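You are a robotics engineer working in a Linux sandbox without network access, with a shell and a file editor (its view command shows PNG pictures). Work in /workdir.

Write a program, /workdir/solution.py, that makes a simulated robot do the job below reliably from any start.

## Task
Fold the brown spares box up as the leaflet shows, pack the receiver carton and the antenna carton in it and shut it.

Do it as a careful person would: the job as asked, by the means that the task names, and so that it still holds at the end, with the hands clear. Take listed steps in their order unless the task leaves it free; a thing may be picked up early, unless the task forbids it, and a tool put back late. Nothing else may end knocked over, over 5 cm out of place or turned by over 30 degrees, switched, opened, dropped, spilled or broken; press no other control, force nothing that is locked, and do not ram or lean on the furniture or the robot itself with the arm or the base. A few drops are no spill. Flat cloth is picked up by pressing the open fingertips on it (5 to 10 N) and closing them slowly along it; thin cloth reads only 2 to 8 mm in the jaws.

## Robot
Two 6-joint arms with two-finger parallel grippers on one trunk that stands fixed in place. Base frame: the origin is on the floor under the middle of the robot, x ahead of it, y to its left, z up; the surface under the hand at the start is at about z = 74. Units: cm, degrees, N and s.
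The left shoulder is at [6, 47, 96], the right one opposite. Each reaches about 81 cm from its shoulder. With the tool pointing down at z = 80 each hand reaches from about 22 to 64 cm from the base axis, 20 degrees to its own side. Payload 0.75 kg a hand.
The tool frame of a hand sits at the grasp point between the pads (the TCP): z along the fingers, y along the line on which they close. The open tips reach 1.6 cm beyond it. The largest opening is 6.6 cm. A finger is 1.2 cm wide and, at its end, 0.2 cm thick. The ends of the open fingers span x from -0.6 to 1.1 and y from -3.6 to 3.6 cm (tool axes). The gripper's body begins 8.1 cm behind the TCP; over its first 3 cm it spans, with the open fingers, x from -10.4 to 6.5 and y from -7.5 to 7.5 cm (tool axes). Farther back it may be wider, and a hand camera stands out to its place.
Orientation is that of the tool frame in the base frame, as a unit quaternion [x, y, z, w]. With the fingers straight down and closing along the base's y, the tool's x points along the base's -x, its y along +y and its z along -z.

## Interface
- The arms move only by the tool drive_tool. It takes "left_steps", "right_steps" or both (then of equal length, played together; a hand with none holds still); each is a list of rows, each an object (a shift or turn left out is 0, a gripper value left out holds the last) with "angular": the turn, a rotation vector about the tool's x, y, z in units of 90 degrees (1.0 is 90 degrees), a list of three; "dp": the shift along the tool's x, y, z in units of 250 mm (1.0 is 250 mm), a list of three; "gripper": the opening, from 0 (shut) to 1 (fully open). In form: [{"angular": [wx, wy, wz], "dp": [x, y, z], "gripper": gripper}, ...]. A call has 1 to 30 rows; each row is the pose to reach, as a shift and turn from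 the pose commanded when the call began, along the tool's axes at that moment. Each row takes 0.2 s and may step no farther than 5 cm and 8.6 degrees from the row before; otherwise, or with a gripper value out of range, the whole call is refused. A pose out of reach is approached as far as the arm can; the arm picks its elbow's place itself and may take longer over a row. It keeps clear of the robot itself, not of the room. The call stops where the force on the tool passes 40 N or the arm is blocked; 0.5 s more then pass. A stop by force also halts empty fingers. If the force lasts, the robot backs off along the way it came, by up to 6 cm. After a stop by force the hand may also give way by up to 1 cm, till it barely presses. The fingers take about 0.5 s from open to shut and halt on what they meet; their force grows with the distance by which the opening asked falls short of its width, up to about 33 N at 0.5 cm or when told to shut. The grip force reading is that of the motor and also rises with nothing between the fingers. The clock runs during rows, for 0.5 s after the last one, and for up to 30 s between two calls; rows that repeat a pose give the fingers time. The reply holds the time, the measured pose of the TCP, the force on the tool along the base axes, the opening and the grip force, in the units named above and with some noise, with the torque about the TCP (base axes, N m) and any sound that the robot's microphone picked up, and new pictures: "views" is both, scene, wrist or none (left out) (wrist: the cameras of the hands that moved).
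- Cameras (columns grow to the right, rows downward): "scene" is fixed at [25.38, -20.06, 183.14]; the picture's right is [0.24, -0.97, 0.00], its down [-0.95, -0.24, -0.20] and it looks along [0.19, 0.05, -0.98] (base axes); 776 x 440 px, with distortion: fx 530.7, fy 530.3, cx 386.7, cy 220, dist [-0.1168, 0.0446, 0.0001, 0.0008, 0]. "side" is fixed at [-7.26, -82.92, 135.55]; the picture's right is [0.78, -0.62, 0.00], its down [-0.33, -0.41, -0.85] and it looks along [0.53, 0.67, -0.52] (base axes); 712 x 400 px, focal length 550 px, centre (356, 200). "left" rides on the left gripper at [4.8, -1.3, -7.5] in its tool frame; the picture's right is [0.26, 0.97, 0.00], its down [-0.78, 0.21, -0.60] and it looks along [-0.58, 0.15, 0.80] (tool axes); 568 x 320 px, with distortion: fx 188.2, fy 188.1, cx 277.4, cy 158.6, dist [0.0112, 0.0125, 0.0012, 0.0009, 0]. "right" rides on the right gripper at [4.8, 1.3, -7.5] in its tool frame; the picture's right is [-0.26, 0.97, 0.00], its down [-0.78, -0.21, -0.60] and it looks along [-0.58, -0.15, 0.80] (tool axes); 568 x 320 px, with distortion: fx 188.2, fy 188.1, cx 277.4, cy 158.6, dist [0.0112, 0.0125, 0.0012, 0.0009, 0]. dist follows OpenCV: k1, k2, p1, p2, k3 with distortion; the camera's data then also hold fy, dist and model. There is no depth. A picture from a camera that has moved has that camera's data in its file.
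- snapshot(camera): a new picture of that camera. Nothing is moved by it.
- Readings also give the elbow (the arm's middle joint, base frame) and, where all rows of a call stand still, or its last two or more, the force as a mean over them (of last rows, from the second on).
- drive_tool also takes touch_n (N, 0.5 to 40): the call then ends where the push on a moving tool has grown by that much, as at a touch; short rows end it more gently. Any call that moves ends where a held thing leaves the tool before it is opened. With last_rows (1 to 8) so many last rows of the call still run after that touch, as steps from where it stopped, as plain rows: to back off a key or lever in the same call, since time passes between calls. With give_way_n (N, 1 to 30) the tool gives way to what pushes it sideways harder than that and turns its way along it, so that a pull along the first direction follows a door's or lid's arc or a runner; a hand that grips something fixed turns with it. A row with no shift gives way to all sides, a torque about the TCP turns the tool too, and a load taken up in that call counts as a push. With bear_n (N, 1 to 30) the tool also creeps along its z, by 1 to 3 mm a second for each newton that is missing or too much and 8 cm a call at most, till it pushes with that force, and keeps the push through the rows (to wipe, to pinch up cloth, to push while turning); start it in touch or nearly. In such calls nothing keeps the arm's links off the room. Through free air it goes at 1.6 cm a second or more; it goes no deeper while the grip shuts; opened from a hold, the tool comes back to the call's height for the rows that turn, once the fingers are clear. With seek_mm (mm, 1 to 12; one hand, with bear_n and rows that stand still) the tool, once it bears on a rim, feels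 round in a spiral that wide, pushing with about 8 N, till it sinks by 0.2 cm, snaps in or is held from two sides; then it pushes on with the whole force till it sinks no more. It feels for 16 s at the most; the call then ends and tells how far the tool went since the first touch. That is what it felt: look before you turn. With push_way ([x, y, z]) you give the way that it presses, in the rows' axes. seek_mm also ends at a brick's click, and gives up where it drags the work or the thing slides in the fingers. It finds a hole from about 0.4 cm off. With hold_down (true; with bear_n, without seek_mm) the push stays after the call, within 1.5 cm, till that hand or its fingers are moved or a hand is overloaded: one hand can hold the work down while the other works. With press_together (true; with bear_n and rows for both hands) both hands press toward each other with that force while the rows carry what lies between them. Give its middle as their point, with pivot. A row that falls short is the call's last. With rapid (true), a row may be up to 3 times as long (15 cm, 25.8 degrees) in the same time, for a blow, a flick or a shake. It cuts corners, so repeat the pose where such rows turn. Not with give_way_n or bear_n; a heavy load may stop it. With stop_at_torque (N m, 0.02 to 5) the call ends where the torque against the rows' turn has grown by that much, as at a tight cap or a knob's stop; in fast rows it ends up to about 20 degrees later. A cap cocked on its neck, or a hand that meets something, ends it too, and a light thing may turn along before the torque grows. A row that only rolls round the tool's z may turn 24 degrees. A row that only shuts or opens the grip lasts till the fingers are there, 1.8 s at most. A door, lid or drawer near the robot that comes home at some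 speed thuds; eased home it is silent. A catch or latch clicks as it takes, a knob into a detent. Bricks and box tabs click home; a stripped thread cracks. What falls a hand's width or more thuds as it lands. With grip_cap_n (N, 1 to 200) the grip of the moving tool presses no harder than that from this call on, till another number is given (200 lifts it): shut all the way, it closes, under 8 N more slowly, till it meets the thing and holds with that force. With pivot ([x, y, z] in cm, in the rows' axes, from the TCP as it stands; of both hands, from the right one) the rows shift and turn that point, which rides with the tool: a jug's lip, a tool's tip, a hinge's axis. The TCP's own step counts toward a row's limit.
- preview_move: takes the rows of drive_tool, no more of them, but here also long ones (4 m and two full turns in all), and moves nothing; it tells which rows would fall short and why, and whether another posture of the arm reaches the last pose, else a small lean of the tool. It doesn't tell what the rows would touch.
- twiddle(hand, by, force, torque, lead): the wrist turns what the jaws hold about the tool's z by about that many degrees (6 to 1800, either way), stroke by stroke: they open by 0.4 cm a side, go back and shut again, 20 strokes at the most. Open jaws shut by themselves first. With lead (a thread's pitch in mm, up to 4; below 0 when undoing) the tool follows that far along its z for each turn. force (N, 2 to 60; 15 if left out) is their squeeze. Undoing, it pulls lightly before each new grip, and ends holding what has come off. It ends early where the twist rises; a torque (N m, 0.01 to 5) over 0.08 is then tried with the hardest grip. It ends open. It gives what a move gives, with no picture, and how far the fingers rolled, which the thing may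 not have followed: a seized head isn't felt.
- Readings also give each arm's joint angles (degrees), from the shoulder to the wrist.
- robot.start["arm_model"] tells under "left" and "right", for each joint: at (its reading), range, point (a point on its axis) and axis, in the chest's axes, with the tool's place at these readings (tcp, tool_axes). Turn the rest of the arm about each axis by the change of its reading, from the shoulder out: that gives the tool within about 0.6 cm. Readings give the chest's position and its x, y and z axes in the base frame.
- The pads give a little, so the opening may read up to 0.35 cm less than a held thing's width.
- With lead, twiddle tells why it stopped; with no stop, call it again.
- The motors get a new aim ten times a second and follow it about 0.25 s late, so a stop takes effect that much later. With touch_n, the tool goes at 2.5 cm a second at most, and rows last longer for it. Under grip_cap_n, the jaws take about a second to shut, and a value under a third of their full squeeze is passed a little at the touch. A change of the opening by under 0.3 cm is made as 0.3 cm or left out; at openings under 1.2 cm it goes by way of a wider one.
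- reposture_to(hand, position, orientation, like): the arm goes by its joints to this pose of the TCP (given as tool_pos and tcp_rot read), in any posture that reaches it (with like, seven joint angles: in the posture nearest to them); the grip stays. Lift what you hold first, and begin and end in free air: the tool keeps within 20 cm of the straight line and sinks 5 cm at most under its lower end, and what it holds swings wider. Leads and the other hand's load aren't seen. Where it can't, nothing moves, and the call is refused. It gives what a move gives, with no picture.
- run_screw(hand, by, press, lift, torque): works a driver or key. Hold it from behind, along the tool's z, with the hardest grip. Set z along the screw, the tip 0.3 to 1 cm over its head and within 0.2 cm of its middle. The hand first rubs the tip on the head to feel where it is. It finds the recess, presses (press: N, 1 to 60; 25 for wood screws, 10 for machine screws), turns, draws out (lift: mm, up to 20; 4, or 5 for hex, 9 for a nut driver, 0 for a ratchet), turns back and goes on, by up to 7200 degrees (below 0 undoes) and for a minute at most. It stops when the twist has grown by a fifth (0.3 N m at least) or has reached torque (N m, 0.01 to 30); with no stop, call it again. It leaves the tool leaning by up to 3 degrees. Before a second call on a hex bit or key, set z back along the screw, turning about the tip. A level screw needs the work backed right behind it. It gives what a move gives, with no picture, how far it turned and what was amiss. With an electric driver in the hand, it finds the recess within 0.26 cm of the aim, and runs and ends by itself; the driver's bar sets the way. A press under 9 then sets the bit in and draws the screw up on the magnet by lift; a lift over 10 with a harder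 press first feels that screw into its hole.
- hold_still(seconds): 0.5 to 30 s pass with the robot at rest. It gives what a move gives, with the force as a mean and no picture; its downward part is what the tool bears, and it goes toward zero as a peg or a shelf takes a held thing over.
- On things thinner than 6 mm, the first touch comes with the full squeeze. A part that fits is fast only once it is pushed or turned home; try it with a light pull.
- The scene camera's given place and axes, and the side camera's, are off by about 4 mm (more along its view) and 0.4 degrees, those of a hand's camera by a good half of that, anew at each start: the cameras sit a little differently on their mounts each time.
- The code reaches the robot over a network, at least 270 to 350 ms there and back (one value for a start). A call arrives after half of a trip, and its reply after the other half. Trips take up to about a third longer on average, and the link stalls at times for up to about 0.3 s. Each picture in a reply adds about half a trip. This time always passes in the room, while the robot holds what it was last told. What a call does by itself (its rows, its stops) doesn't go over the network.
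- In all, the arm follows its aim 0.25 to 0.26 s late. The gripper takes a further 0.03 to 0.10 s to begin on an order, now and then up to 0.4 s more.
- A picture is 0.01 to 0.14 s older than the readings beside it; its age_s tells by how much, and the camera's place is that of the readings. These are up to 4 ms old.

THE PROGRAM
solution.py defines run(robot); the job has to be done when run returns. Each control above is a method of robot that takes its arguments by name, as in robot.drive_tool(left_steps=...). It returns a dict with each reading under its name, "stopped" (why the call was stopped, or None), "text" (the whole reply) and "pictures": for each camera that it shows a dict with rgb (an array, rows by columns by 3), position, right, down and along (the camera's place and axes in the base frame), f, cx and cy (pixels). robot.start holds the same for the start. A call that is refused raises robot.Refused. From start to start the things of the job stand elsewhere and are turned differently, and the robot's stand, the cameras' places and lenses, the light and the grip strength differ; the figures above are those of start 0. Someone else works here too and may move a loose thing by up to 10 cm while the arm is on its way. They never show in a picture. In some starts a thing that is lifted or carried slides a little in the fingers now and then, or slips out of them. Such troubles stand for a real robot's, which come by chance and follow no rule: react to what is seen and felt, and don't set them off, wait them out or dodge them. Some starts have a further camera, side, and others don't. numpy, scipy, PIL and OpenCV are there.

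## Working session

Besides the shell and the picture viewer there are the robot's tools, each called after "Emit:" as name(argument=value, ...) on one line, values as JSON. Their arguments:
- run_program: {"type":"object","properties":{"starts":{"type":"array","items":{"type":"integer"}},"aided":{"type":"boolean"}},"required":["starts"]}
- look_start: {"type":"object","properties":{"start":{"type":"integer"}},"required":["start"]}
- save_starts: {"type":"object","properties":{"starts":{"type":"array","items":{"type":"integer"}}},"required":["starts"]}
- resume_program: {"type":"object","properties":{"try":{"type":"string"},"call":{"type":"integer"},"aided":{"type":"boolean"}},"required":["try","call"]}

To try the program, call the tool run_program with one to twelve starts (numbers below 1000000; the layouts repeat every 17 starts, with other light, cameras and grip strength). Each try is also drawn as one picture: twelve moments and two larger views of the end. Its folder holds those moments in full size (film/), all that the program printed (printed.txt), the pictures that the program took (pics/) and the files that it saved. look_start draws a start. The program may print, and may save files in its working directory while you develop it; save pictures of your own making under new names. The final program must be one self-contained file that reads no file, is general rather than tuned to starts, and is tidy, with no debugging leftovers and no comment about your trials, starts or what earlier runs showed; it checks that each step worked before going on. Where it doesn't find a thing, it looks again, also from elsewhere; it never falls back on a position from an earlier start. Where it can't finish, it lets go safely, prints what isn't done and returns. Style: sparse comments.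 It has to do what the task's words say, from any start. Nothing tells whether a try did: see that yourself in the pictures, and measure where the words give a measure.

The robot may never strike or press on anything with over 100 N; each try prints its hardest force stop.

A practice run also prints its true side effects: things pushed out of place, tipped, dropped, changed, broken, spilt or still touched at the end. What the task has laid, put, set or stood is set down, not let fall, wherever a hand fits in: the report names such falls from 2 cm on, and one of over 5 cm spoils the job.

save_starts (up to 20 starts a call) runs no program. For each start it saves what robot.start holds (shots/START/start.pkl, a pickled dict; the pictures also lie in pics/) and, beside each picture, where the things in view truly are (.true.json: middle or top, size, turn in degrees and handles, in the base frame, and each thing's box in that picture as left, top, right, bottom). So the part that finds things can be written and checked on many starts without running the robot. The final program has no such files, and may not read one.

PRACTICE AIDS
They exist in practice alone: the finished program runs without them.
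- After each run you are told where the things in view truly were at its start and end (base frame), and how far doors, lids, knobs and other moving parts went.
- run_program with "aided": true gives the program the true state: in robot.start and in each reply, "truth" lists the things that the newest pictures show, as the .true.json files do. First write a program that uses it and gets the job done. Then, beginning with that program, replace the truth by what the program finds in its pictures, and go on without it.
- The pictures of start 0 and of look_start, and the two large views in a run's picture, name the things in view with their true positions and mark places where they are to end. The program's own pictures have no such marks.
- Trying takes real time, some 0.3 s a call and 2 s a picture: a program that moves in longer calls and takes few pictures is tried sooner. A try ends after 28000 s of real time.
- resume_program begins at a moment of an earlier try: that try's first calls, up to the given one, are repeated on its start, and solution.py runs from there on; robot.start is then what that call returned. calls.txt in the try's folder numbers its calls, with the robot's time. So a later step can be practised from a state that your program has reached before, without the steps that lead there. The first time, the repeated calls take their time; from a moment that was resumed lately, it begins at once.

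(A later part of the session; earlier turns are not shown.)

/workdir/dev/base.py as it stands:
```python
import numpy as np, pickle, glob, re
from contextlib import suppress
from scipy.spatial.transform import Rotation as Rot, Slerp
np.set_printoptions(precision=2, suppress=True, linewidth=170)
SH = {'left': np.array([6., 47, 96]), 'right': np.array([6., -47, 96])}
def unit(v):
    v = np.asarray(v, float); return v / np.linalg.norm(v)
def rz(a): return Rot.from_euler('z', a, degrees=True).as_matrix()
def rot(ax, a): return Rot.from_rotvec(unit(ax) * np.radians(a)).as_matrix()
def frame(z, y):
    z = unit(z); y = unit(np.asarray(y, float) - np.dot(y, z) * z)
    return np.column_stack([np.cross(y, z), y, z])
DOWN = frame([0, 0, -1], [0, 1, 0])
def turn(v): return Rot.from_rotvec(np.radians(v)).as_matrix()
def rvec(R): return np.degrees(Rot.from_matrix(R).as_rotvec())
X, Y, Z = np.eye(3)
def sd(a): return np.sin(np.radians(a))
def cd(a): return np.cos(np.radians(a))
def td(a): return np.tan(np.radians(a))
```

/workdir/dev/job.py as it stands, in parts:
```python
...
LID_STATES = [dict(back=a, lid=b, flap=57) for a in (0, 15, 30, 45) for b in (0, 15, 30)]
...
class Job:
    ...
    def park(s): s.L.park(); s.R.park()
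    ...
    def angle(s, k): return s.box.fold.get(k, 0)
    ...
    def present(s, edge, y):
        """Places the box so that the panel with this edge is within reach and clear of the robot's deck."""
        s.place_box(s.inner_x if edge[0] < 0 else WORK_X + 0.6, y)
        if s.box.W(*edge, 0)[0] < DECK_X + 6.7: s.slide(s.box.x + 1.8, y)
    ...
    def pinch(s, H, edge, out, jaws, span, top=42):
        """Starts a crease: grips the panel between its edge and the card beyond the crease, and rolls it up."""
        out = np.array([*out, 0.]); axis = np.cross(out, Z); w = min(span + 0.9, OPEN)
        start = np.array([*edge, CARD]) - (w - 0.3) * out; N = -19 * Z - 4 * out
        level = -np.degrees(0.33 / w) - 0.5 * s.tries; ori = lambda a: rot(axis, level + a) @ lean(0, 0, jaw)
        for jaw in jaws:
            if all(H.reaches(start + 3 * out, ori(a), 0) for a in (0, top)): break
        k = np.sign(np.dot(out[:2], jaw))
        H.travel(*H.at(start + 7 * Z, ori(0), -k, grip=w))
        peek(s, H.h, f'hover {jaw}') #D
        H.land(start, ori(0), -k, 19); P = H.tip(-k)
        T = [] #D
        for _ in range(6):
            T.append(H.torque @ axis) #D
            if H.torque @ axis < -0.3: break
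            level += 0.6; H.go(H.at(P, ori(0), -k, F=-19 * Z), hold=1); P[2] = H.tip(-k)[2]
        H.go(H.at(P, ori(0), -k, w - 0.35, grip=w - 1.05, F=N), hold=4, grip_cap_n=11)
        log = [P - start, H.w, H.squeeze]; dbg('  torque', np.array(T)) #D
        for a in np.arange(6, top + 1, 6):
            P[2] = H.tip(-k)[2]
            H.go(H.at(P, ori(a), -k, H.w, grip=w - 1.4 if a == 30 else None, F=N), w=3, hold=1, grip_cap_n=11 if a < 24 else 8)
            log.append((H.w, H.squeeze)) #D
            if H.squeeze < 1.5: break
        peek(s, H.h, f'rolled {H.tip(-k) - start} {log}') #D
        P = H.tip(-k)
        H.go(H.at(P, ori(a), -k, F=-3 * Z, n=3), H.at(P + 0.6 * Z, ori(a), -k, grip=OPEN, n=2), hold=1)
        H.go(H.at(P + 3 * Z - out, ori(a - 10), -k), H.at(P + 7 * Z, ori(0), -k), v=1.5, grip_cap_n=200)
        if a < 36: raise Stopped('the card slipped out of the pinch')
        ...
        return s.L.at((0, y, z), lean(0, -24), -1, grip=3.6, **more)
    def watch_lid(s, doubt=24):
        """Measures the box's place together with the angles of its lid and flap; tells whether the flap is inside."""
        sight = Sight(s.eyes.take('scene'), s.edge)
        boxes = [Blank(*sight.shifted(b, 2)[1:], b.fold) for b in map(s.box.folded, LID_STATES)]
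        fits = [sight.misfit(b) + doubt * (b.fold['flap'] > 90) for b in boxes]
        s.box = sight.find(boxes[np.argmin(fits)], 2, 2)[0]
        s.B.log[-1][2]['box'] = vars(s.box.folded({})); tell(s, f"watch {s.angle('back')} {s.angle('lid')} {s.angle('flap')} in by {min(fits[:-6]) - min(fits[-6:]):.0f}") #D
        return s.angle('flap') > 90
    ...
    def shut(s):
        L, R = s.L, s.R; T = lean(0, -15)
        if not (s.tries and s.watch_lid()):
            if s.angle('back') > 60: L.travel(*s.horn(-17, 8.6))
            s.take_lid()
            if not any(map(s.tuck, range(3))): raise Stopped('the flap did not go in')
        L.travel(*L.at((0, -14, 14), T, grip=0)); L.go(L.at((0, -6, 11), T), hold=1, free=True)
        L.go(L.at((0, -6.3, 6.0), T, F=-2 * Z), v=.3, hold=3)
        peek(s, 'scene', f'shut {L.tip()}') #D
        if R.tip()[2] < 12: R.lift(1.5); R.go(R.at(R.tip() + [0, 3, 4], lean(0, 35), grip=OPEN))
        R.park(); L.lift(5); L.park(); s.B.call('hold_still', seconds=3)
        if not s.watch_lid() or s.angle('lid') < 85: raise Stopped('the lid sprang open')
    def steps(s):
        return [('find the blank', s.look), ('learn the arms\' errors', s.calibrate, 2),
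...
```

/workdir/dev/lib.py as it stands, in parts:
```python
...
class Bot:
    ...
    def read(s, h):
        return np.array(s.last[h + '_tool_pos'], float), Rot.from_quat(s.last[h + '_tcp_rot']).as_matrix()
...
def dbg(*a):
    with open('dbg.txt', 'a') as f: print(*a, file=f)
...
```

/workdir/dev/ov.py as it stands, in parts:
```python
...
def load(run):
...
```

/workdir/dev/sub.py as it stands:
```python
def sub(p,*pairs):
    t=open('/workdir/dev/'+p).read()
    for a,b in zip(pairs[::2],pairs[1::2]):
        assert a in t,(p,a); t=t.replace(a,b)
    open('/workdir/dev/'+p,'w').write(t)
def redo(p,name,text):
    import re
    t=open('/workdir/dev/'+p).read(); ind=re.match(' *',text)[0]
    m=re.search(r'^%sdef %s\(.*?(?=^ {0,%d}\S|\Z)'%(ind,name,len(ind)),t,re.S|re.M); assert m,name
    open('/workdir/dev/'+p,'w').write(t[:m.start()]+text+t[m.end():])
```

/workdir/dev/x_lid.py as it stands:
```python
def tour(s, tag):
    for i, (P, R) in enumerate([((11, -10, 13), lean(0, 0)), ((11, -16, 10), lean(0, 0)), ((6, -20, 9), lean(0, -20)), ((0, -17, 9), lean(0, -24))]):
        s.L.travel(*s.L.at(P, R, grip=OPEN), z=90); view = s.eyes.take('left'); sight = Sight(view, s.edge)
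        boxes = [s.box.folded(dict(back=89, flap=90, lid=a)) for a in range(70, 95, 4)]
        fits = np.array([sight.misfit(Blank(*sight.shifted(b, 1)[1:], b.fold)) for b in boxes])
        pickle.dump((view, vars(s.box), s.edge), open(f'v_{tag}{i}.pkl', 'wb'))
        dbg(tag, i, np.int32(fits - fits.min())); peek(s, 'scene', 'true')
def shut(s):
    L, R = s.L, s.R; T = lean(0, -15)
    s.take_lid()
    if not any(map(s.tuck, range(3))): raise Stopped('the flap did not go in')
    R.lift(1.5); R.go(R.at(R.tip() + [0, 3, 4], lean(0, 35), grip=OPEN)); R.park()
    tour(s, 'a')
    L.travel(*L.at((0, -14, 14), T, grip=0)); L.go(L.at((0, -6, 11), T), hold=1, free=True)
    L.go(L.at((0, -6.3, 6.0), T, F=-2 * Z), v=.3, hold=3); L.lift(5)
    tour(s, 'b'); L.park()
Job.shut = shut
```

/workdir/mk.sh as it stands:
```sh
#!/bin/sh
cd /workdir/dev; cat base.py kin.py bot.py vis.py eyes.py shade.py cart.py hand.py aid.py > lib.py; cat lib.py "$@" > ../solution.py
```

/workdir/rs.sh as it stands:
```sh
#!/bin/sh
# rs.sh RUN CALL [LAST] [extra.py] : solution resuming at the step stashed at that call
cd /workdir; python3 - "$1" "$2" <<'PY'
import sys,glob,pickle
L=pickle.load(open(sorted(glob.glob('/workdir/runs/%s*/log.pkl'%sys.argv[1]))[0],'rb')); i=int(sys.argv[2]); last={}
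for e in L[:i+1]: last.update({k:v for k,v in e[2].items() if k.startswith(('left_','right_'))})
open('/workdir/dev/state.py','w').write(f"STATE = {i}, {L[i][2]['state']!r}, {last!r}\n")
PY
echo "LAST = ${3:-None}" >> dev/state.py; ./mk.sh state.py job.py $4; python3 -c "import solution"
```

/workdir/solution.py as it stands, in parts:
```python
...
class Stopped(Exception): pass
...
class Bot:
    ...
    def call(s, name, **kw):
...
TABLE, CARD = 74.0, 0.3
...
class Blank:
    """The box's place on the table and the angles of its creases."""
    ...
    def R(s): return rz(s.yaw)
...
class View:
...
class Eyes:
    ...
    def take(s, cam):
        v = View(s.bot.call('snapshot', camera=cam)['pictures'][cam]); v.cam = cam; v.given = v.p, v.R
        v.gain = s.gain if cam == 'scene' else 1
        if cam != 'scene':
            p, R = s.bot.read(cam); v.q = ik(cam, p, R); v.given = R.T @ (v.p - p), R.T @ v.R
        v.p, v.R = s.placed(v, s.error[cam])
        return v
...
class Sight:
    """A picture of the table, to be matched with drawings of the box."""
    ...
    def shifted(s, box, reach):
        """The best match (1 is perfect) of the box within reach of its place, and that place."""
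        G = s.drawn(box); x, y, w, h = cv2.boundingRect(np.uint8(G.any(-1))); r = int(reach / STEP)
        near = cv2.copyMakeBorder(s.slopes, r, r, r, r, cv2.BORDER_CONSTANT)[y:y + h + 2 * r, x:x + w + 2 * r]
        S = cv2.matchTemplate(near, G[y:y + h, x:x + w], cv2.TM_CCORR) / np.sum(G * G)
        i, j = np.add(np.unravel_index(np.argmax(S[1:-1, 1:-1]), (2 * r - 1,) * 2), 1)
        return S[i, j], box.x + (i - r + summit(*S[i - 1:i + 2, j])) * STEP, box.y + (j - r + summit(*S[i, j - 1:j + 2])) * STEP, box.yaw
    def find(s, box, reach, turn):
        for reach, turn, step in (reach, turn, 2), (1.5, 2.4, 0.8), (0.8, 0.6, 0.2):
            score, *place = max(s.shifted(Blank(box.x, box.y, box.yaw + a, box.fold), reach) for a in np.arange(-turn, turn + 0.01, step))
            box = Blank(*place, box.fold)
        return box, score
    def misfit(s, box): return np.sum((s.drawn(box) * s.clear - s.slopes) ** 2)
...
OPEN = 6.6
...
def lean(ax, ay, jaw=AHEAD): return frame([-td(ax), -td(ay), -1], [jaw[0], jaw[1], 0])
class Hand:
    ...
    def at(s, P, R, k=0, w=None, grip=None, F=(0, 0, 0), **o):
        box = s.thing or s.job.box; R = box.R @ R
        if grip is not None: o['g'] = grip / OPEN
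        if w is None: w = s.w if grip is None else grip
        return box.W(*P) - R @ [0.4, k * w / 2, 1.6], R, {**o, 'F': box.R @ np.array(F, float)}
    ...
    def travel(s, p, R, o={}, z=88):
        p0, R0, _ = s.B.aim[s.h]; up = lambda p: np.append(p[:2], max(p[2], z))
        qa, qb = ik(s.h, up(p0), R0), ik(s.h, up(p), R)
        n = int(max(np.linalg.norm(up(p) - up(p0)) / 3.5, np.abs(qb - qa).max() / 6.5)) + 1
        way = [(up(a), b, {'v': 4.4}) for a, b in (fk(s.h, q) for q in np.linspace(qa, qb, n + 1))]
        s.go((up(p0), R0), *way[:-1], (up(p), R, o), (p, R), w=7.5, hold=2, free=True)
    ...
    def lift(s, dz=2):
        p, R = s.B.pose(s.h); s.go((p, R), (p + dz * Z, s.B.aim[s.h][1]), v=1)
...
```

Emit:
resume_program(try="runs/077_start1705", call=585, aided=true)

```text
start 1705: the program crashed; ended at 1610 s after 39 calls; force stops 0; side effects: none; picture: runs/078_start1705/film.png
truly, at the start (base frame, cm): brown spares box middle [49.6, -15.7, 74.1], turned 179.0 degrees; receiver carton middle [38.9, 11.6, 74.8], turned 9.0 degrees; brown spares box inside top [49.6, -15.9, 74.3], turned 179.0 degrees; antenna carton middle [53.1, 12.2, 74.8], turned -152.0 degrees; brown spares box right side middle [38.6, -15.4, 74.1], turned to -0.0 degrees (shut 90.0, open 0.0); lithium cell middle [58.5, 73.7, 77.9], turned 90.0 degrees; brown spares box right back ear middle [38.3, -26.7, 74.1], turned to 0.0 degrees (shut 90.0, open 0.0); brown spares box right front ear middle [38.8, -4.2, 74.1], turned to -0.0 degrees (shut 90.0, open 0.0); lithium cell middle [58.5, 78.5, 77.9], turned 90.0 degrees; lithium cell middle [63.3, 73.7, 77.9], turned 90.0 degrees; cell holder middle [61.0, 57.0, 79.4], turned -90.0 degrees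; lithium cell middle [63.3, 78.5, 77.9], turned 90.0 degrees; brown spares box back wall middle [49.3, -27.2, 74.1], turned to -0.0 degrees (shut 90.0, open 0.0); brown spares box front wall middle [49.8, -4.2, 74.1], turned to -0.0 degrees (shut 90.0, open 0.0); brown spares box wall top middle [49.9, -1.0, 74.1], turned to -0.0 degrees (shut 90.0, open 0.0); brown spares box right lid wing middle [39.1, -38.3, 74.1], turned to 0.0 degrees (shut 90.0, open 0.0)
truly, at the end (base frame, cm): brown spares box middle [39.0, 7.6, 74.1], turned -177.0 degrees; receiver carton middle [38.8, 4.3, 75.1], turned 3.0 degrees; brown spares box inside top [39.0, 7.4, 74.3], turned -177.0 degrees; antenna carton middle [38.2, 10.4, 75.1], turned -176.0 degrees; brown spares box right front ear middle [33.3, 15.6, 77.0], turned to 89.6 degrees (shut 90.0, open 0.0); brown spares box wall top middle [38.5, 15.9, 79.9], turned to 89.6 degrees (shut 90.0, open 0.0); brown spares box lid flap middle [38.6, 15.0, 78.5], turned to 90.3 degrees (shut 90.0, open 0.0); brown spares box right lid wing middle [31.3, 6.8, 78.2], turned to 88.1 degrees (shut 90.0, open 0.0); brown spares box right side middle [30.9, 7.1, 77.0], turned to 89.2 degrees (shut 90.0, open 0.0); brown spares box front wall middle [38.5, 16.2, 77.0], turned to 89.5 degrees (shut 90.0, open 0.0); brown spares box inner wall middle [38.5, 15.5, 77.0], turned to 89.6 degrees (shut 90.0, open 0.0); brown spares box lid middle [39.1, 6.8, 80.4], turned to 88.7 degrees (shut 90.0, open 0.0); brown spares box left front ear middle [43.8, 16.2, 77.0], turned to 89.6 degrees (shut 90.0, open 0.0); brown spares box right back ear middle [34.3, -1.1, 77.0], turned to 89.4 degrees (shut 90.0, open 0.0); brown spares box left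 lid wing middle [46.8, 7.8, 78.2], turned to 88.8 degrees (shut 90.0, open 0.0); brown spares box left side middle [47.2, 8.1, 77.0], turned to 89.2 degrees (shut 90.0, open 0.0)
truly, parts that move: brown spares box right side turns from 90 (shut) to 0 (open) degrees: -0 at the start, -0 to 133.8 on the way, 89.2 at the end; brown spares box right back ear turns from 90 (shut) to 0 (open) degrees: 0 at the start, 0 to 163 on the way, 89.4 at the end; brown spares box right front ear turns from 90 (shut) to 0 (open) degrees: -0 at the start, -0.1 to 149.9 on the way, 89.6 at the end; brown spares box back wall turns from 90 (shut) to 0 (open) degrees: -0 at the start, -0.4 to 90.4 on the way, 87.5 at the end; brown spares box front wall turns from 90 (shut) to 0 (open) degrees: -0 at the start, -0.4 to 90.5 on the way, 89.5 at the end; brown spares box wall top turns from 90 (shut) to 0 (open) degrees: -0 at the start, -0.1 to 97.1 on the way, 89.6 at the end; brown spares box right lid wing turns from 90 (shut) to 0 (open) degrees: 0 at the start, 0 to 158.2 on the way, 88.1 at the end; brown spares box inner wall turns from 90 (shut) to 0 (open) degrees: -0 at the start, -0 to 109.3 on the way, 89.6 at the end
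Traceback (most recent call last):
  File "solution.py", line 1036, in run
    if not job.attempt(*step):
           ~~~~~~~~~~~^^^^^^^
  File "solution.py", line 1024, in attempt
    step(*args)
    ~~~~^^^^^^^
  File "solution.py", line 1055, in shut
    tour(s, 'a')
    ~~~~^^^^^^^^
  File "solution.py", line 1048, in tour
    pickle.dump((view, vars(s.box), s.edge), open(f'v_{tag}{i}.pkl', 'wb'))
    ~~~~~~~~~~~^^^^^^^^^^^^^^^^^^^^^^^^^^^^^^^^^^^^^^^^^^^^^^^^^^^^^^^^^^^^
_pickle.PicklingError: Can't pickle <class '<run_path>.View'>: import of module '<run_path>' failed
```

```bash
cd /workdir; python3 dev/brief.py 078_start1705 | cut -c1-200 | head -60
```

```text
#### /workdir/runs/078_start1705
== [585] shut the lid
[596] up SN=89 SF=89 ENf=90 EFf=90 fro=90 top=89 inn=90 bac=90 lid=12 WN=88 WF=89 fla=66
[598] rest EFb=88 fla=56
[601] up 
[603] bent (39.1,7.6,183) d(-0.0,-0.4,-1) ENb=90 EFb=90 lid=27
[609] watch 89 62 62 in by -276 lid=60 fla=52
[612] horn [-0.17 -6.56 7.35] lid=64 fla=114
[614] in 6 [-0.09 -7.08 6.65] [0.08 4.16 7.58] lid=70 fla=108
[616] in 9 [-0.05 -7.15 6.53] [0.11 4.39 6.97] bac=87 lid=80 fla=104
[619] watch 89 78 92 in by 40 lid=86 fla=92
```

```bash
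cd /workdir; sed -i 's/pickle.dump((view, vars/pickle.dump((vars(view), vars/' dev/x_lid.py; ./rs.sh 077_start1705 585 20 x_lid.py
```

```text
(no output)
```

Emit:
resume_program(try="runs/077_start1705", call=585, aided=true)

```text
start 1705: the program ran to its end; ended at 1660 s after 66 calls; force stops 0; side effects: none; picture: runs/079_start1705/film.png
truly, at the start (base frame, cm): brown spares box middle [49.6, -15.7, 74.1], turned 179.0 degrees; receiver carton middle [38.9, 11.6, 74.8], turned 9.0 degrees; brown spares box inside top [49.6, -15.9, 74.3], turned 179.0 degrees; antenna carton middle [53.1, 12.2, 74.8], turned -152.0 degrees; brown spares box right side middle [38.6, -15.4, 74.1], turned to -0.0 degrees (shut 90.0, open 0.0); lithium cell middle [58.5, 73.7, 77.9], turned 90.0 degrees; brown spares box right back ear middle [38.3, -26.7, 74.1], turned to 0.0 degrees (shut 90.0, open 0.0); brown spares box right front ear middle [38.8, -4.2, 74.1], turned to -0.0 degrees (shut 90.0, open 0.0); lithium cell middle [58.5, 78.5, 77.9], turned 90.0 degrees; lithium cell middle [63.3, 73.7, 77.9], turned 90.0 degrees; cell holder middle [61.0, 57.0, 79.4], turned -90.0 degrees; lithium cell middle [63.3, 78.5, 77.9], turned 90.0 degrees; brown spares box back wall middle [49.3, -27.2, 74.1], turned to -0.0 degrees (shut 90.0, open 0.0); brown spares box front wall middle [49.8, -4.2, 74.1], turned to -0.0 degrees (shut 90.0, open 0.0); brown spares box wall top middle [49.9, -1.0, 74.1], turned to -0.0 degrees (shut 90.0, open 0.0); brown spares box right lid wing middle [39.1, -38.3, 74.1], turned to 0.0 degrees (shut 90.0, open 0.0)
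truly, at the end (base frame, cm): brown spares box middle [39.1, 7.6, 74.1], turned -177.0 degrees; receiver carton middle [38.9, 4.3, 75.1], turned 3.0 degrees; brown spares box inside top [39.1, 7.4, 74.3], turned -177.0 degrees; antenna carton middle [38.3, 10.4, 75.1], turned -176.0 degrees; brown spares box wall top middle [38.6, 15.9, 79.9], turned to 89.6 degrees (shut 90.0, open 0.0); brown spares box front wall middle [38.6, 16.2, 77.0], turned to 89.5 degrees (shut 90.0, open 0.0); brown spares box inner wall middle [38.6, 15.5, 77.0], turned to 89.7 degrees (shut 90.0, open 0.0); brown spares box lid flap middle [38.7, 15.1, 76.9], turned to 87.0 degrees (shut 90.0, open 0.0); grey cell spacer middle [59.0, 38.5, 75.0], turned -90.0 degrees; brown spares box right side middle [30.9, 7.1, 77.0], turned to 89.6 degrees (shut 90.0, open 0.0); brown spares box right lid wing middle [31.4, 6.8, 77.3], turned to 88.2 degrees (shut 90.0, open 0.0); brown spares box lid middle [39.1, 7.0, 79.5], turned to 93.0 degrees (shut 90.0, open 0.0); cell holder middle [61.0, 57.0, 79.4], turned -90.0 degrees
truly, parts that move: brown spares box right side turns from 90 (shut) to 0 (open) degrees: -0 at the start, -0 to 89.6 on the way, 89.6 at the end; brown spares box right back ear turns from 90 (shut) to 0 (open) degrees: 0 at the start, 0 to 91.4 on the way, 91.3 at the end; brown spares box right front ear turns from 90 (shut) to 0 (open) degrees: -0 at the start, -0 to 89.6 on the way, 89.6 at the end; brown spares box back wall turns from 90 (shut) to 0 (open) degrees: -0 at the start, -0 to 90.4 on the way, 89.1 at the end; brown spares box front wall turns from 90 (shut) to 0 (open) degrees: -0 at the start, -0 to 89.6 on the way, 89.5 at the end; brown spares box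 wall top turns from 90 (shut) to 0 (open) degrees: -0 at the start, -0 to 89.7 on the way, 89.6 at the end; brown spares box right lid wing turns from 90 (shut) to 0 (open) degrees: 0 at the start, 0 to 88.2 on the way, 88.2 at the end; brown spares box lid flap turns from 90 (shut) to 0 (open) degrees: 55.2 at the start, 54.2 to 113.5 on the way, 87 at the end
```

```bash
cd /workdir; python3 dev/brief.py 079_start1705 | cut -c1-200 | tail -18
```

```text
[616] in 9 [-0. -7.29 6.46] [0.02 4.3 6.86] bac=87 lid=81 fla=100
[619] watch 89 78 92 in by 39 lid=86 fla=92
a 0 [560 495 319 101   0  73 337]
[625] true ENf=90 lid=89 fla=90
a 1 [302 303 201 157  36   0 192]
[628] true 
a 2 [263 284 215 117   0  16 188]
[631] true 
a 3 [146 114  88  85   0  45 221]
[634] true 
b 0 [704 705 557 387 298 161   0]
[641] true ENb=91 lid=93 fla=87
b 1 [346 332 240 203 188  86   0]
[644] true EFb=91
b 2 [281 183 155  92  43   0   1]
[647] true 
b 3 [168  33  48  55  52   0  16]
[650] true 
```

```bash
cd /workdir; python3 - <<'EOF'
import sys; sys.path.insert(0,'/workdir/dev')
from sub import *
sub('job.py','''    def watch_lid(s, doubt=24):
        """Measures the box's place together with the angles of its lid and flap; tells whether the flap is inside."""
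        sight = Sight(s.eyes.take('scene'), s.edge)''','''    def watch_lid(s, doubt=24, camera='scene'):
        """Measures the box's place together with the angles of its lid and flap; tells whether the flap is inside."""
        sight = Sight(s.eyes.take(camera), s.edge)''',
'''        R.park(); L.lift(5); L.park(); s.B.call('hold_still', seconds=3)
        if not s.watch_lid() or s.angle('lid') < 85: raise Stopped('the lid sprang open')
''','''        R.park(); L.lift(5); L.travel(*L.at((11, -10, 13), lean(0, 0), grip=OPEN), z=90); s.B.call('hold_still', seconds=3)
        if not s.watch_lid(0, 'left') or s.angle('lid') < 90: raise Stopped('the lid sprang open')
        L.park()
''')
EOF
./mk.sh job.py; cat > /tmp/t.py <<'EOF'
import sys,time; sys.path.insert(0,'/workdir')
from solution import *
for t in 'a0','b0':
    v,b,edge=pickle.load(open(f'/workdir/runs/079_start1705/v_{t}.pkl','rb')); view=View.__new__(View); vars(view).update(v); box=Blank(**b)
    t0=time.time(); sight=Sight(view,edge)
    boxes = [Blank(*sight.shifted(b, 2)[1:], b.fold) for b in map(box.folded, LID_STATES)]
    fits = np.array([sight.misfit(b) for b in boxes]); o=np.argsort(fits)[:6]
    print(t,time.time()-t0,[(list(LID_STATES[i].values()),int(fits[i]-fits.min())) for i in o], sight.find(boxes[o[0]],2,2)[1])
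EOF
ls runs/079_start1705; python3 /tmp/t.py
```

```text
calls.txt
dbg.txt
film
film.png
log.pkl
pics
printed.txt
solution.py
v_a0.pkl
v_a1.pkl
v_a2.pkl
v_a3.pkl
v_b0.pkl
v_b1.pkl
v_b2.pkl
v_b3.pkl
a0 7.731473445892334 [([89, 86, 92], 0), ([89, 90, 92], 79), ([89, 82, 92], 108), ([89, 86, 35], 211), ([89, 90, 0], 238), ([89, 86, 18], 244)] 0.7523598
b0 6.836194038391113 [([89, 94, 92], 0), ([89, 90, 92], 166), ([89, 90, 0], 300), ([89, 86, 92], 305), ([89, 82, 92], 387), ([30, 15, 57], 388)] 0.74959815
```

```bash
cd /workdir; python3 dev/brief.py 077_start1702 'put the receiver' 'put the antenna' | cut -c1-200; python3 dev/brief.py 077_start1704 'put the receiver' 'put the antenna' | cut -c1-200; for r in 1703 1704 1707 1701; do echo $r; grep -E "==.*(side|wing|inner|start the flap)|torque|!!" runs/077_start$r/dbg.txt | grep -v aside | cut -c1-120; done
```

```text
#### /workdir/runs/077_start1702
== [32] put the receiver carton aside
[33] scene receiver 35.2 14.2 135 0.85
[35] hover receiver 35.2 14.2 135 0.84 None
!! [40] the receiver carton is not in the jaws
[45] look 0.83 
  believed {}
[46] scene receiver 32.8 24.0 126 0.86
[48] hover receiver 33.2 24.0 126 0.85 None
#### /workdir/runs/077_start1704
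== [26] put the receiver carton aside
[27] scene receiver 35.0 8.5 51 0.82
[30] hover receiver 34.5 7.5 51 0.83 None
!! [35] the receiver carton is not in the jaws
[41] look 0.71 
  believed {}
[42] scene receiver 34.0 18.0 60 0.80
[45] hover receiver 33.8 17.0 60 0.83 None
1703
== [135] fold the far side up
  torque [ 0.66 -0.69]
== [189] fold the near side up
  torque [ 0.79 -0.74]
== [244] start the inner wall
  torque [ 0.6  -0.74]
== [394] start the flap
  torque [ 0.62 -0.57]
== [451] fold the far wing in
  torque [0.64 0.32 0.31 0.37 0.28 0.03]
!! [468] the card slipped out of the pinch
  torque [ 0.57  0.29 -0.62]
== [519] fold the near wing in
  torque [ 0.73 -0.24 -0.65]
1704
!! [35] the receiver carton is not in the jaws
== [173] fold the far side up
  torque [ 0.47 -0.64]
!! [188] the card slipped out of the pinch
  torque [ 0.63 -0.1  -0.56]
== [236] fold the near side up
  torque [ 0.96  0.56 -0.87]
== [292] start the inner wall
  torque [ 0.48 -0.72]
== [441] start the flap
  torque [ 0.64 -0.03 -0.7 ]
== [499] fold the far wing in
  torque [ 0.49 -0.47]
!! [515] the card slipped out of the pinch
  torque [ 0.63  0.27 -0.52]
== [566] fold the near wing in
  torque [ 0.66  0.32 -0.7 ]
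1707
== [137] fold the far side up
  torque [ 0.49  0.05 -0.67]
!! [154] the card slipped out of the pinch
  torque [ 0.56  0.22 -0.74]
== [206] fold the near side up
  torque [ 0.93 -0.53]
== [261] start the inner wall
  torque [ 0.86 -0.76]
== [411] start the flap
  torque [ 0.81 -0.68]
== [468] fold the far wing in
  torque [ 0.42 -0.6 ]
== [510] fold the near wing in
  torque [ 0.38  0.29 -0.55]
1701
== [142] fold the far side up
  torque [ 0.36 -0.72]
== [187] fold the near side up
  torque [ 0.83 -0.38]
== [242] start the inner wall
  torque [ 0.73 -0.81]
== [392] start the flap
  torque [ 0.57  0.34 -0.68]
== [450] fold the far wing in
  torque [ 0.63 -0.32]
== [491] fold the near wing in
  torque [ 0.97  0.48 -0.65]
```

```bash
cd /workdir; cat > dev/pinches.py <<'EOF'
import sys,glob,pickle,re,numpy as np
sys.path.insert(0,'/workdir'); import solution as S
for d in sorted(sum((glob.glob(f'/workdir/runs/{a}*') for a in sys.argv[1:]),[])):
    L=pickle.load(open(d+'/log.pkl','rb')); txt=open(d+'/dbg.txt').read()
    steps=[(int(m[1]),m[2]) for m in re.finditer(r'== \[(\d+)\] (.*)',txt)]
    i=0
    while i<len(L):
        n,a,r=L[i][:3]
        if n=='drive_tool' and a.get('grip_cap_n')==11:
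            h='left' if 'left_steps' in a else 'right'; j=i; seq=[]
            while L[j][1].get('grip_cap_n') in (11,8): seq.append(L[j][2]); j+=1
            name=[s for k,s in steps if k<=i][-1]
            if 'far' in name:
                print(d[-4:],name[9:17],'SLIP' if len(seq)<7 else 'ok  ','w',' '.join(f"{r[h+'_grip_width']:.2f}" for r in seq),'| sq',' '.join(f"{r[h+'_grasp_force']:.0f}" for r in seq),'| Fz',' '.join(f"{r[h+'_wrist_force'][2]:.0f}" for r in seq), '| x %.1f'%seq[0][h+'_tool_pos'][0], 'q5 %.0f'%seq[0][h+'_joint angles'][6])
            i=j
        i+=1
EOF
python3 dev/pinches.py 077 074 073
```

```text
rt17 far side ok   w 6.29 6.26 6.24 6.20 6.14 6.10 5.27 | sq 10 8 9 9 7 6 0 | Fz 14 14 16 15 14 16 13 | x 49.1 q5 -52
rt17 far wing ok   w 5.38 5.35 5.32 5.29 5.24 5.18 5.02 4.54 | sq 9 9 9 9 7 6 6 6 | Fz 15 15 15 15 15 15 14 13 | x 50.4 q5 -55
rt30 far side ok   w 6.29 6.26 6.24 6.19 6.12 6.07 5.14 | sq 9 9 9 9 7 5 0 | Fz 16 16 17 17 16 14 11 | x 49.8 q5 -50
rt30 far wing ok   w 5.64 5.59 5.57 5.52 5.45 5.38 4.30 | sq 9 9 9 9 7 5 0 | Fz 14 15 16 15 15 16 12 | x 49.5 q5 -56
rt32 far side ok   w 6.32 6.28 6.26 6.20 6.10 5.94 5.30 | sq 9 10 9 10 6 6 0 | Fz 13 15 14 13 13 14 11 | x 45.1 q5 -47
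rt32 far wing SLIP w 5.34 5.32 5.28 5.24 5.20 4.40 | sq 9 10 9 9 7 0 | Fz 15 15 14 14 14 14 | x 44.0 q5 -49
rt32 far wing ok   w 5.48 5.46 5.40 5.36 5.28 5.08 4.52 4.52 | sq 10 9 10 10 7 6 5 10 | Fz 13 14 15 15 15 12 11 21 | x 43.2 q5 -48
rt33 far side ok   w 6.29 6.26 6.23 6.17 6.14 6.08 5.89 5.05 | sq 9 10 10 10 7 6 6 0 | Fz 17 15 17 13 18 18 12 13 | x 45.5 q5 -46
rt33 far wing ok   w 5.58 5.55 5.52 5.46 5.36 5.15 4.43 | sq 9 10 10 10 6 5 0 | Fz 13 13 13 14 13 10 12 | x 44.5 q5 -50
t101 far side ok   w 6.04 6.04 6.00 5.97 5.93 5.89 5.36 5.36 | sq 9 12 11 10 6 6 6 4 | Fz 17 16 16 15 16 17 15 21 | x 45.5 q5 -43
t101 far wing ok   w 5.43 5.40 5.40 5.36 5.28 5.24 4.22 | sq 9 11 11 10 6 7 0 | Fz 15 16 15 15 18 16 14 | x 46.2 q5 -54
t202 far side SLIP w 6.30 6.27 6.24 6.20 6.14 5.12 | sq 10 10 9 10 8 0 | Fz 15 14 15 14 16 15 | x 45.0 q5 -47
t202 far side ok   w 6.01 5.97 5.81 5.78 5.74 5.68 5.54 5.38 | sq 10 9 9 8 7 5 5 6 | Fz 16 15 13 15 15 16 12 17 | x 44.9 q5 -48
t202 far wing ok   w 5.48 5.45 5.45 5.38 5.35 5.28 4.95 4.26 | sq 9 9 9 9 7 5 5 0 | Fz 13 15 16 16 14 15 12 17 | x 44.6 q5 -52
t303 far side ok   w 6.33 6.30 6.27 6.22 6.16 6.08 4.96 | sq 10 10 11 9 8 7 0 | Fz 14 15 15 16 15 15 11 | x 44.5 q5 -44
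t404 far side ok   w 6.38 6.34 6.32 6.27 6.19 6.14 5.88 5.04 | sq 10 10 9 10 7 6 6 0 | Fz 14 12 14 13 13 12 13 10 | x 48.9 q5 -48
t404 far wing ok   w 5.53 5.50 5.47 5.42 5.36 5.30 4.60 | sq 9 10 9 10 8 6 0 | Fz 14 14 15 15 14 15 11 | x 47.2 q5 -50
t505 far side ok   w 6.02 5.98 5.95 5.82 5.79 5.73 5.70 5.54 | sq 9 9 10 9 8 7 6 5 | Fz 16 16 16 15 17 15 16 19 | x 45.1 q5 -47
t505 far wing ok   w 5.34 5.34 5.31 5.28 5.22 5.18 4.96 4.83 | sq 9 10 8 9 8 6 5 6 | Fz 14 14 16 14 13 14 11 20 | x 43.8 q5 -52
t606 far side ok   w 6.30 6.27 6.24 6.21 6.15 6.09 5.79 5.28 | sq 9 9 9 9 7 5 6 0 | Fz 16 15 16 16 16 16 15 16 | x 45.1 q5 -48
t606 far wing ok   w 5.64 5.64 5.58 5.55 5.49 5.43 4.62 | sq 10 10 10 9 7 6 0 | Fz 13 14 14 15 16 16 11 | x 44.3 q5 -50
t707 far side ok   w 6.12 6.10 6.05 6.03 5.98 5.93 5.75 5.06 | sq 9 9 9 9 8 6 5 0 | Fz 15 15 16 15 14 15 14 14 | x 45.4 q5 -46
t707 far wing ok   w 5.52 5.47 5.45 5.41 5.36 5.29 4.83 4.65 | sq 10 9 9 9 8 6 6 5 | Fz 14 14 16 16 16 15 12 20 | x 44.8 q5 -52
t808 far side ok   w 6.32 6.29 6.27 6.21 6.16 5.93 5.28 | sq 9 9 9 9 7 5 0 | Fz 14 16 15 16 14 13 13 | x 44.4 q5 -44
t808 far wing ok   w 5.64 5.62 5.59 5.54 5.49 5.38 4.50 | sq 9 9 9 9 8 5 0 | Fz 15 16 14 15 15 14 11 | x 44.5 q5 -51
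1701 far side ok   w 6.23 6.20 6.17 6.14 6.08 6.04 5.70 5.08 | sq 9 10 9 8 7 6 4 0 | Fz 16 16 16 17 17 16 13 13 | x 45.4 q5 -51
1701 far wing ok   w 5.55 5.55 5.49 5.46 5.39 5.33 4.50 | sq 9 9 10 10 8 5 0 | Fz 16 16 15 15 14 14 11 | x 45.2 q5 -55
1702 far side ok   w 6.32 6.28 6.24 6.20 6.12 6.08 5.73 5.07 | sq 9 9 10 10 8 5 5 0 | Fz 18 16 17 16 17 16 14 15 | x 44.3 q5 -54
1702 far wing ok   w 5.46 5.42 5.42 5.34 5.30 5.23 4.21 | sq 10 9 9 9 7 5 0 | Fz 12 13 13 15 13 14 9 | x 44.5 q5 -55
1703 far side ok   w 6.33 6.30 6.27 6.24 6.18 6.12 5.97 5.82 | sq 10 9 10 9 7 5 6 6 | Fz 15 16 16 16 14 14 14 16 | x 45.1 q5 -47
1703 far wing SLIP w 4.95 4.68 | sq 7 0 | Fz 16 15 | x 43.5 q5 -47
1703 far wing ok   w 5.61 5.61 5.55 5.52 5.46 5.40 5.22 5.10 | sq 9 9 9 9 7 6 6 6 | Fz 13 16 17 17 17 15 12 20 | x 43.3 q5 -48
1704 far side SLIP w 6.51 6.47 6.44 6.40 6.32 5.23 | sq 9 10 10 10 6 0 | Fz 15 14 15 14 15 14 | x 44.8 q5 -49
1704 far side ok   w 6.12 6.08 6.04 5.73 5.66 5.54 5.30 5.26 | sq 10 10 10 7 5 5 3 13 | Fz 14 15 13 13 14 12 12 20 | x 44.4 q5 -49
1704 far wing SLIP w 5.69 5.69 5.66 5.58 5.54 4.33 | sq 10 10 10 10 7 0 | Fz 14 14 14 14 14 12 | x 43.0 q5 -51
1704 far wing ok   w 5.50 5.46 5.38 5.34 5.30 5.23 4.64 4.52 | sq 9 9 10 9 7 5 6 9 | Fz 15 16 16 15 15 14 10 21 | x 42.7 q5 -50
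1705 far side ok   w 6.41 6.38 6.35 6.29 6.26 6.18 6.03 5.25 | sq 9 9 9 9 7 6 5 0 | Fz 16 16 15 15 15 15 14 13 | x 50.4 q5 -55
1705 far wing ok   w 5.25 5.22 5.19 5.16 5.13 5.08 4.81 4.55 | sq 9 9 9 12 9 6 6 5 | Fz 16 17 15 17 15 16 12 13 | x 50.8 q5 -57
1706 far side ok   w 6.49 6.49 6.46 6.39 6.32 6.26 5.78 5.47 | sq 9 10 9 9 7 5 5 6 | Fz 15 17 17 17 16 16 14 17 | x 45.1 q5 -46
1706 far wing ok   w 5.68 5.64 5.61 5.58 5.51 5.44 4.32 | sq 9 9 9 10 8 6 0 | Fz 15 16 15 15 14 15 13 | x 46.4 q5 -55
1707 far side SLIP w 6.42 6.38 6.36 6.31 6.27 5.17 | sq 9 9 9 9 8 0 | Fz 16 17 15 16 16 16 | x 45.3 q5 -48
1707 far side ok   w 6.05 6.03 5.98 5.94 5.68 5.57 5.52 5.37 | sq 9 8 9 10 5 6 5 5 | Fz 18 16 16 14 15 14 12 13 | x 45.2 q5 -48
1707 far wing ok   w 5.57 5.52 5.50 5.46 5.39 5.32 5.17 4.88 | sq 9 10 9 10 8 6 5 6 | Fz 15 15 15 17 14 13 12 18 | x 44.6 q5 -51
1708 far side ok   w 6.29 6.26 6.26 6.19 6.15 6.09 5.98 5.75 | sq 12 11 10 12 7 7 7 6 | Fz 16 14 16 16 14 15 14 13 | x 44.5 q5 -51
1708 far wing ok   w 5.61 5.58 5.54 5.47 5.44 5.37 5.13 4.79 | sq 12 11 10 11 7 7 6 6 | Fz 13 14 14 15 15 13 12 14 | x 45.3 q5 -55
```

```bash
cd /workdir; sed -e "s/if 'far' in name:/if True:/" -e "s/print(d\[-4:\].*/R.setdefault(name[-14:],[]).append((round(seq[0][h+'_grip_width'],2),len(seq)-(seq[-1][h+'_grasp_force']<1.5)))/" -e "s/^for d in/R={}\nfor d in/" dev/pinches.py > dev/pinches2.py; cat >> dev/pinches2.py <<'EOF'
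for k,v in R.items(): print(k,' '.join(f'{w}:{n}' for w,n in sorted(v)))
EOF
python3 dev/pinches2.py 077 074 073 072
```

```text
he far side up 6.01:8 6.02:8 6.04:8 6.05:8 6.12:7 6.12:8 6.23:7 6.29:6 6.29:6 6.29:7 6.29:8 6.3:5 6.3:7 6.32:6 6.32:6 6.32:7 6.33:6 6.33:8 6.38:7 6.41:7 6.42:5 6.49:8 6.51:5
e near side up 5.89:8 5.9:8 5.91:8 5.98:8 6.01:8 6.12:8 6.12:8 6.15:8 6.17:8 6.18:8 6.19:8 6.21:8 6.22:8 6.22:8 6.24:8 6.24:8 6.27:8 6.28:8 6.28:8 6.3:8
the inner wall 5.85:8 5.89:8 5.91:8 5.98:8 5.98:8 6.01:8 6.01:8 6.08:8 6.1:8 6.12:8 6.12:8 6.12:8 6.16:8 6.17:8 6.19:8 6.2:8 6.24:8 6.32:8 6.32:8 6.32:8
start the flap 5.04:8 5.08:8 5.22:8 5.23:8 5.24:8 5.26:8 5.26:8 5.3:8 5.31:8 5.31:8 5.31:8 5.32:8 5.32:8 5.33:8 5.36:8 5.38:8 5.44:8 5.46:8 5.46:8
he far wing in 4.95:1 5.25:8 5.34:5 5.34:8 5.38:8 5.43:6 5.46:6 5.48:7 5.48:8 5.5:8 5.52:8 5.53:6 5.55:6 5.57:8 5.58:6 5.61:8 5.61:8 5.64:6 5.64:6 5.64:6 5.68:6 5.69:5
e near wing in 4.65:1 4.91:1 5.13:8 5.18:8 5.2:8 5.2:8 5.21:8 5.28:8 5.31:8 5.32:8 5.34:8 5.34:8 5.34:8 5.37:8 5.4:8 5.42:8 5.46:8 5.46:8 5.54:8 5.57:8 5.67:8
```

```bash
cd /workdir; python3 - <<'EOF'
import sys; sys.path.insert(0,'/workdir/dev')
from sub import *
sub('job.py','''        start = np.array([*edge, CARD]) - (w - 0.3) * out; N''','''        clearance = 0.5 if out[0] < 0 else 0.3
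        start = np.array([*edge, CARD]) - (w - clearance) * out; N''')
EOF
./mk.sh job.py; cp dev/job.py dev/job_080.py
grep -c "#D" solution.py; grep -n "dbg\|peek\|tell(\|\.log\|keep\|save" solution.py | grep -v "#D" | grep -v "np.log" | cut -c1-150
```

```text
56
65:        s.robot = robot; s.last = dict(robot.start); s.log = []; s.sounds = []
70:        s.keep('start', {}, robot.start)
71:    def keep(s, name, args, r):
74:        s.log.append((name, args, d, dict(s.cmd), dict(s.aim), dict(s.dq)))
75:    def save(s): pickle.dump(s.log, open('log.pkl', 'wb'))
94:        s.keep(name, kw, r)
335:        dbg('calibrated', [len(m[2]) for m in marks], np.mean(abs(r) < 1).round(2), s.error['left'][6:], s.error['right'][6:])
506:def dbg(*a):
507:    with open('dbg.txt', 'a') as f: print(*a, file=f)
508:def tell(J, tag=''):
512:    dbg(f'[{len(J.B.log)-1}]', tag, '|', e, ' '.join(f'{nick(k)}={f[k]:.0f}' for k in SHORT.values() if abs(f.get(k, 0)) > 1.5))
513:def peek(J, cam, tag=''):
515:    J.B.call('snapshot', camera=cam); J.B.log[-1][2]['box'] = vars(J.box.folded({})); tell(J, tag)
517:    J.B.log[-1][2]['state'] = pickle.dumps((J.B.cmd, J.B.aim, J.B.dq, J.B.side, J.eyes.error, J.box and vars(J.box), J.edge, {k: vars(c) for k, c 
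520:    i, state, last = STATE; J.B.log *= i + 1; J.B.last.update(last)
854:        """While the left hand keeps the wall shut and strokes it downward, the right hand presses on its top till the tabs click."""
```

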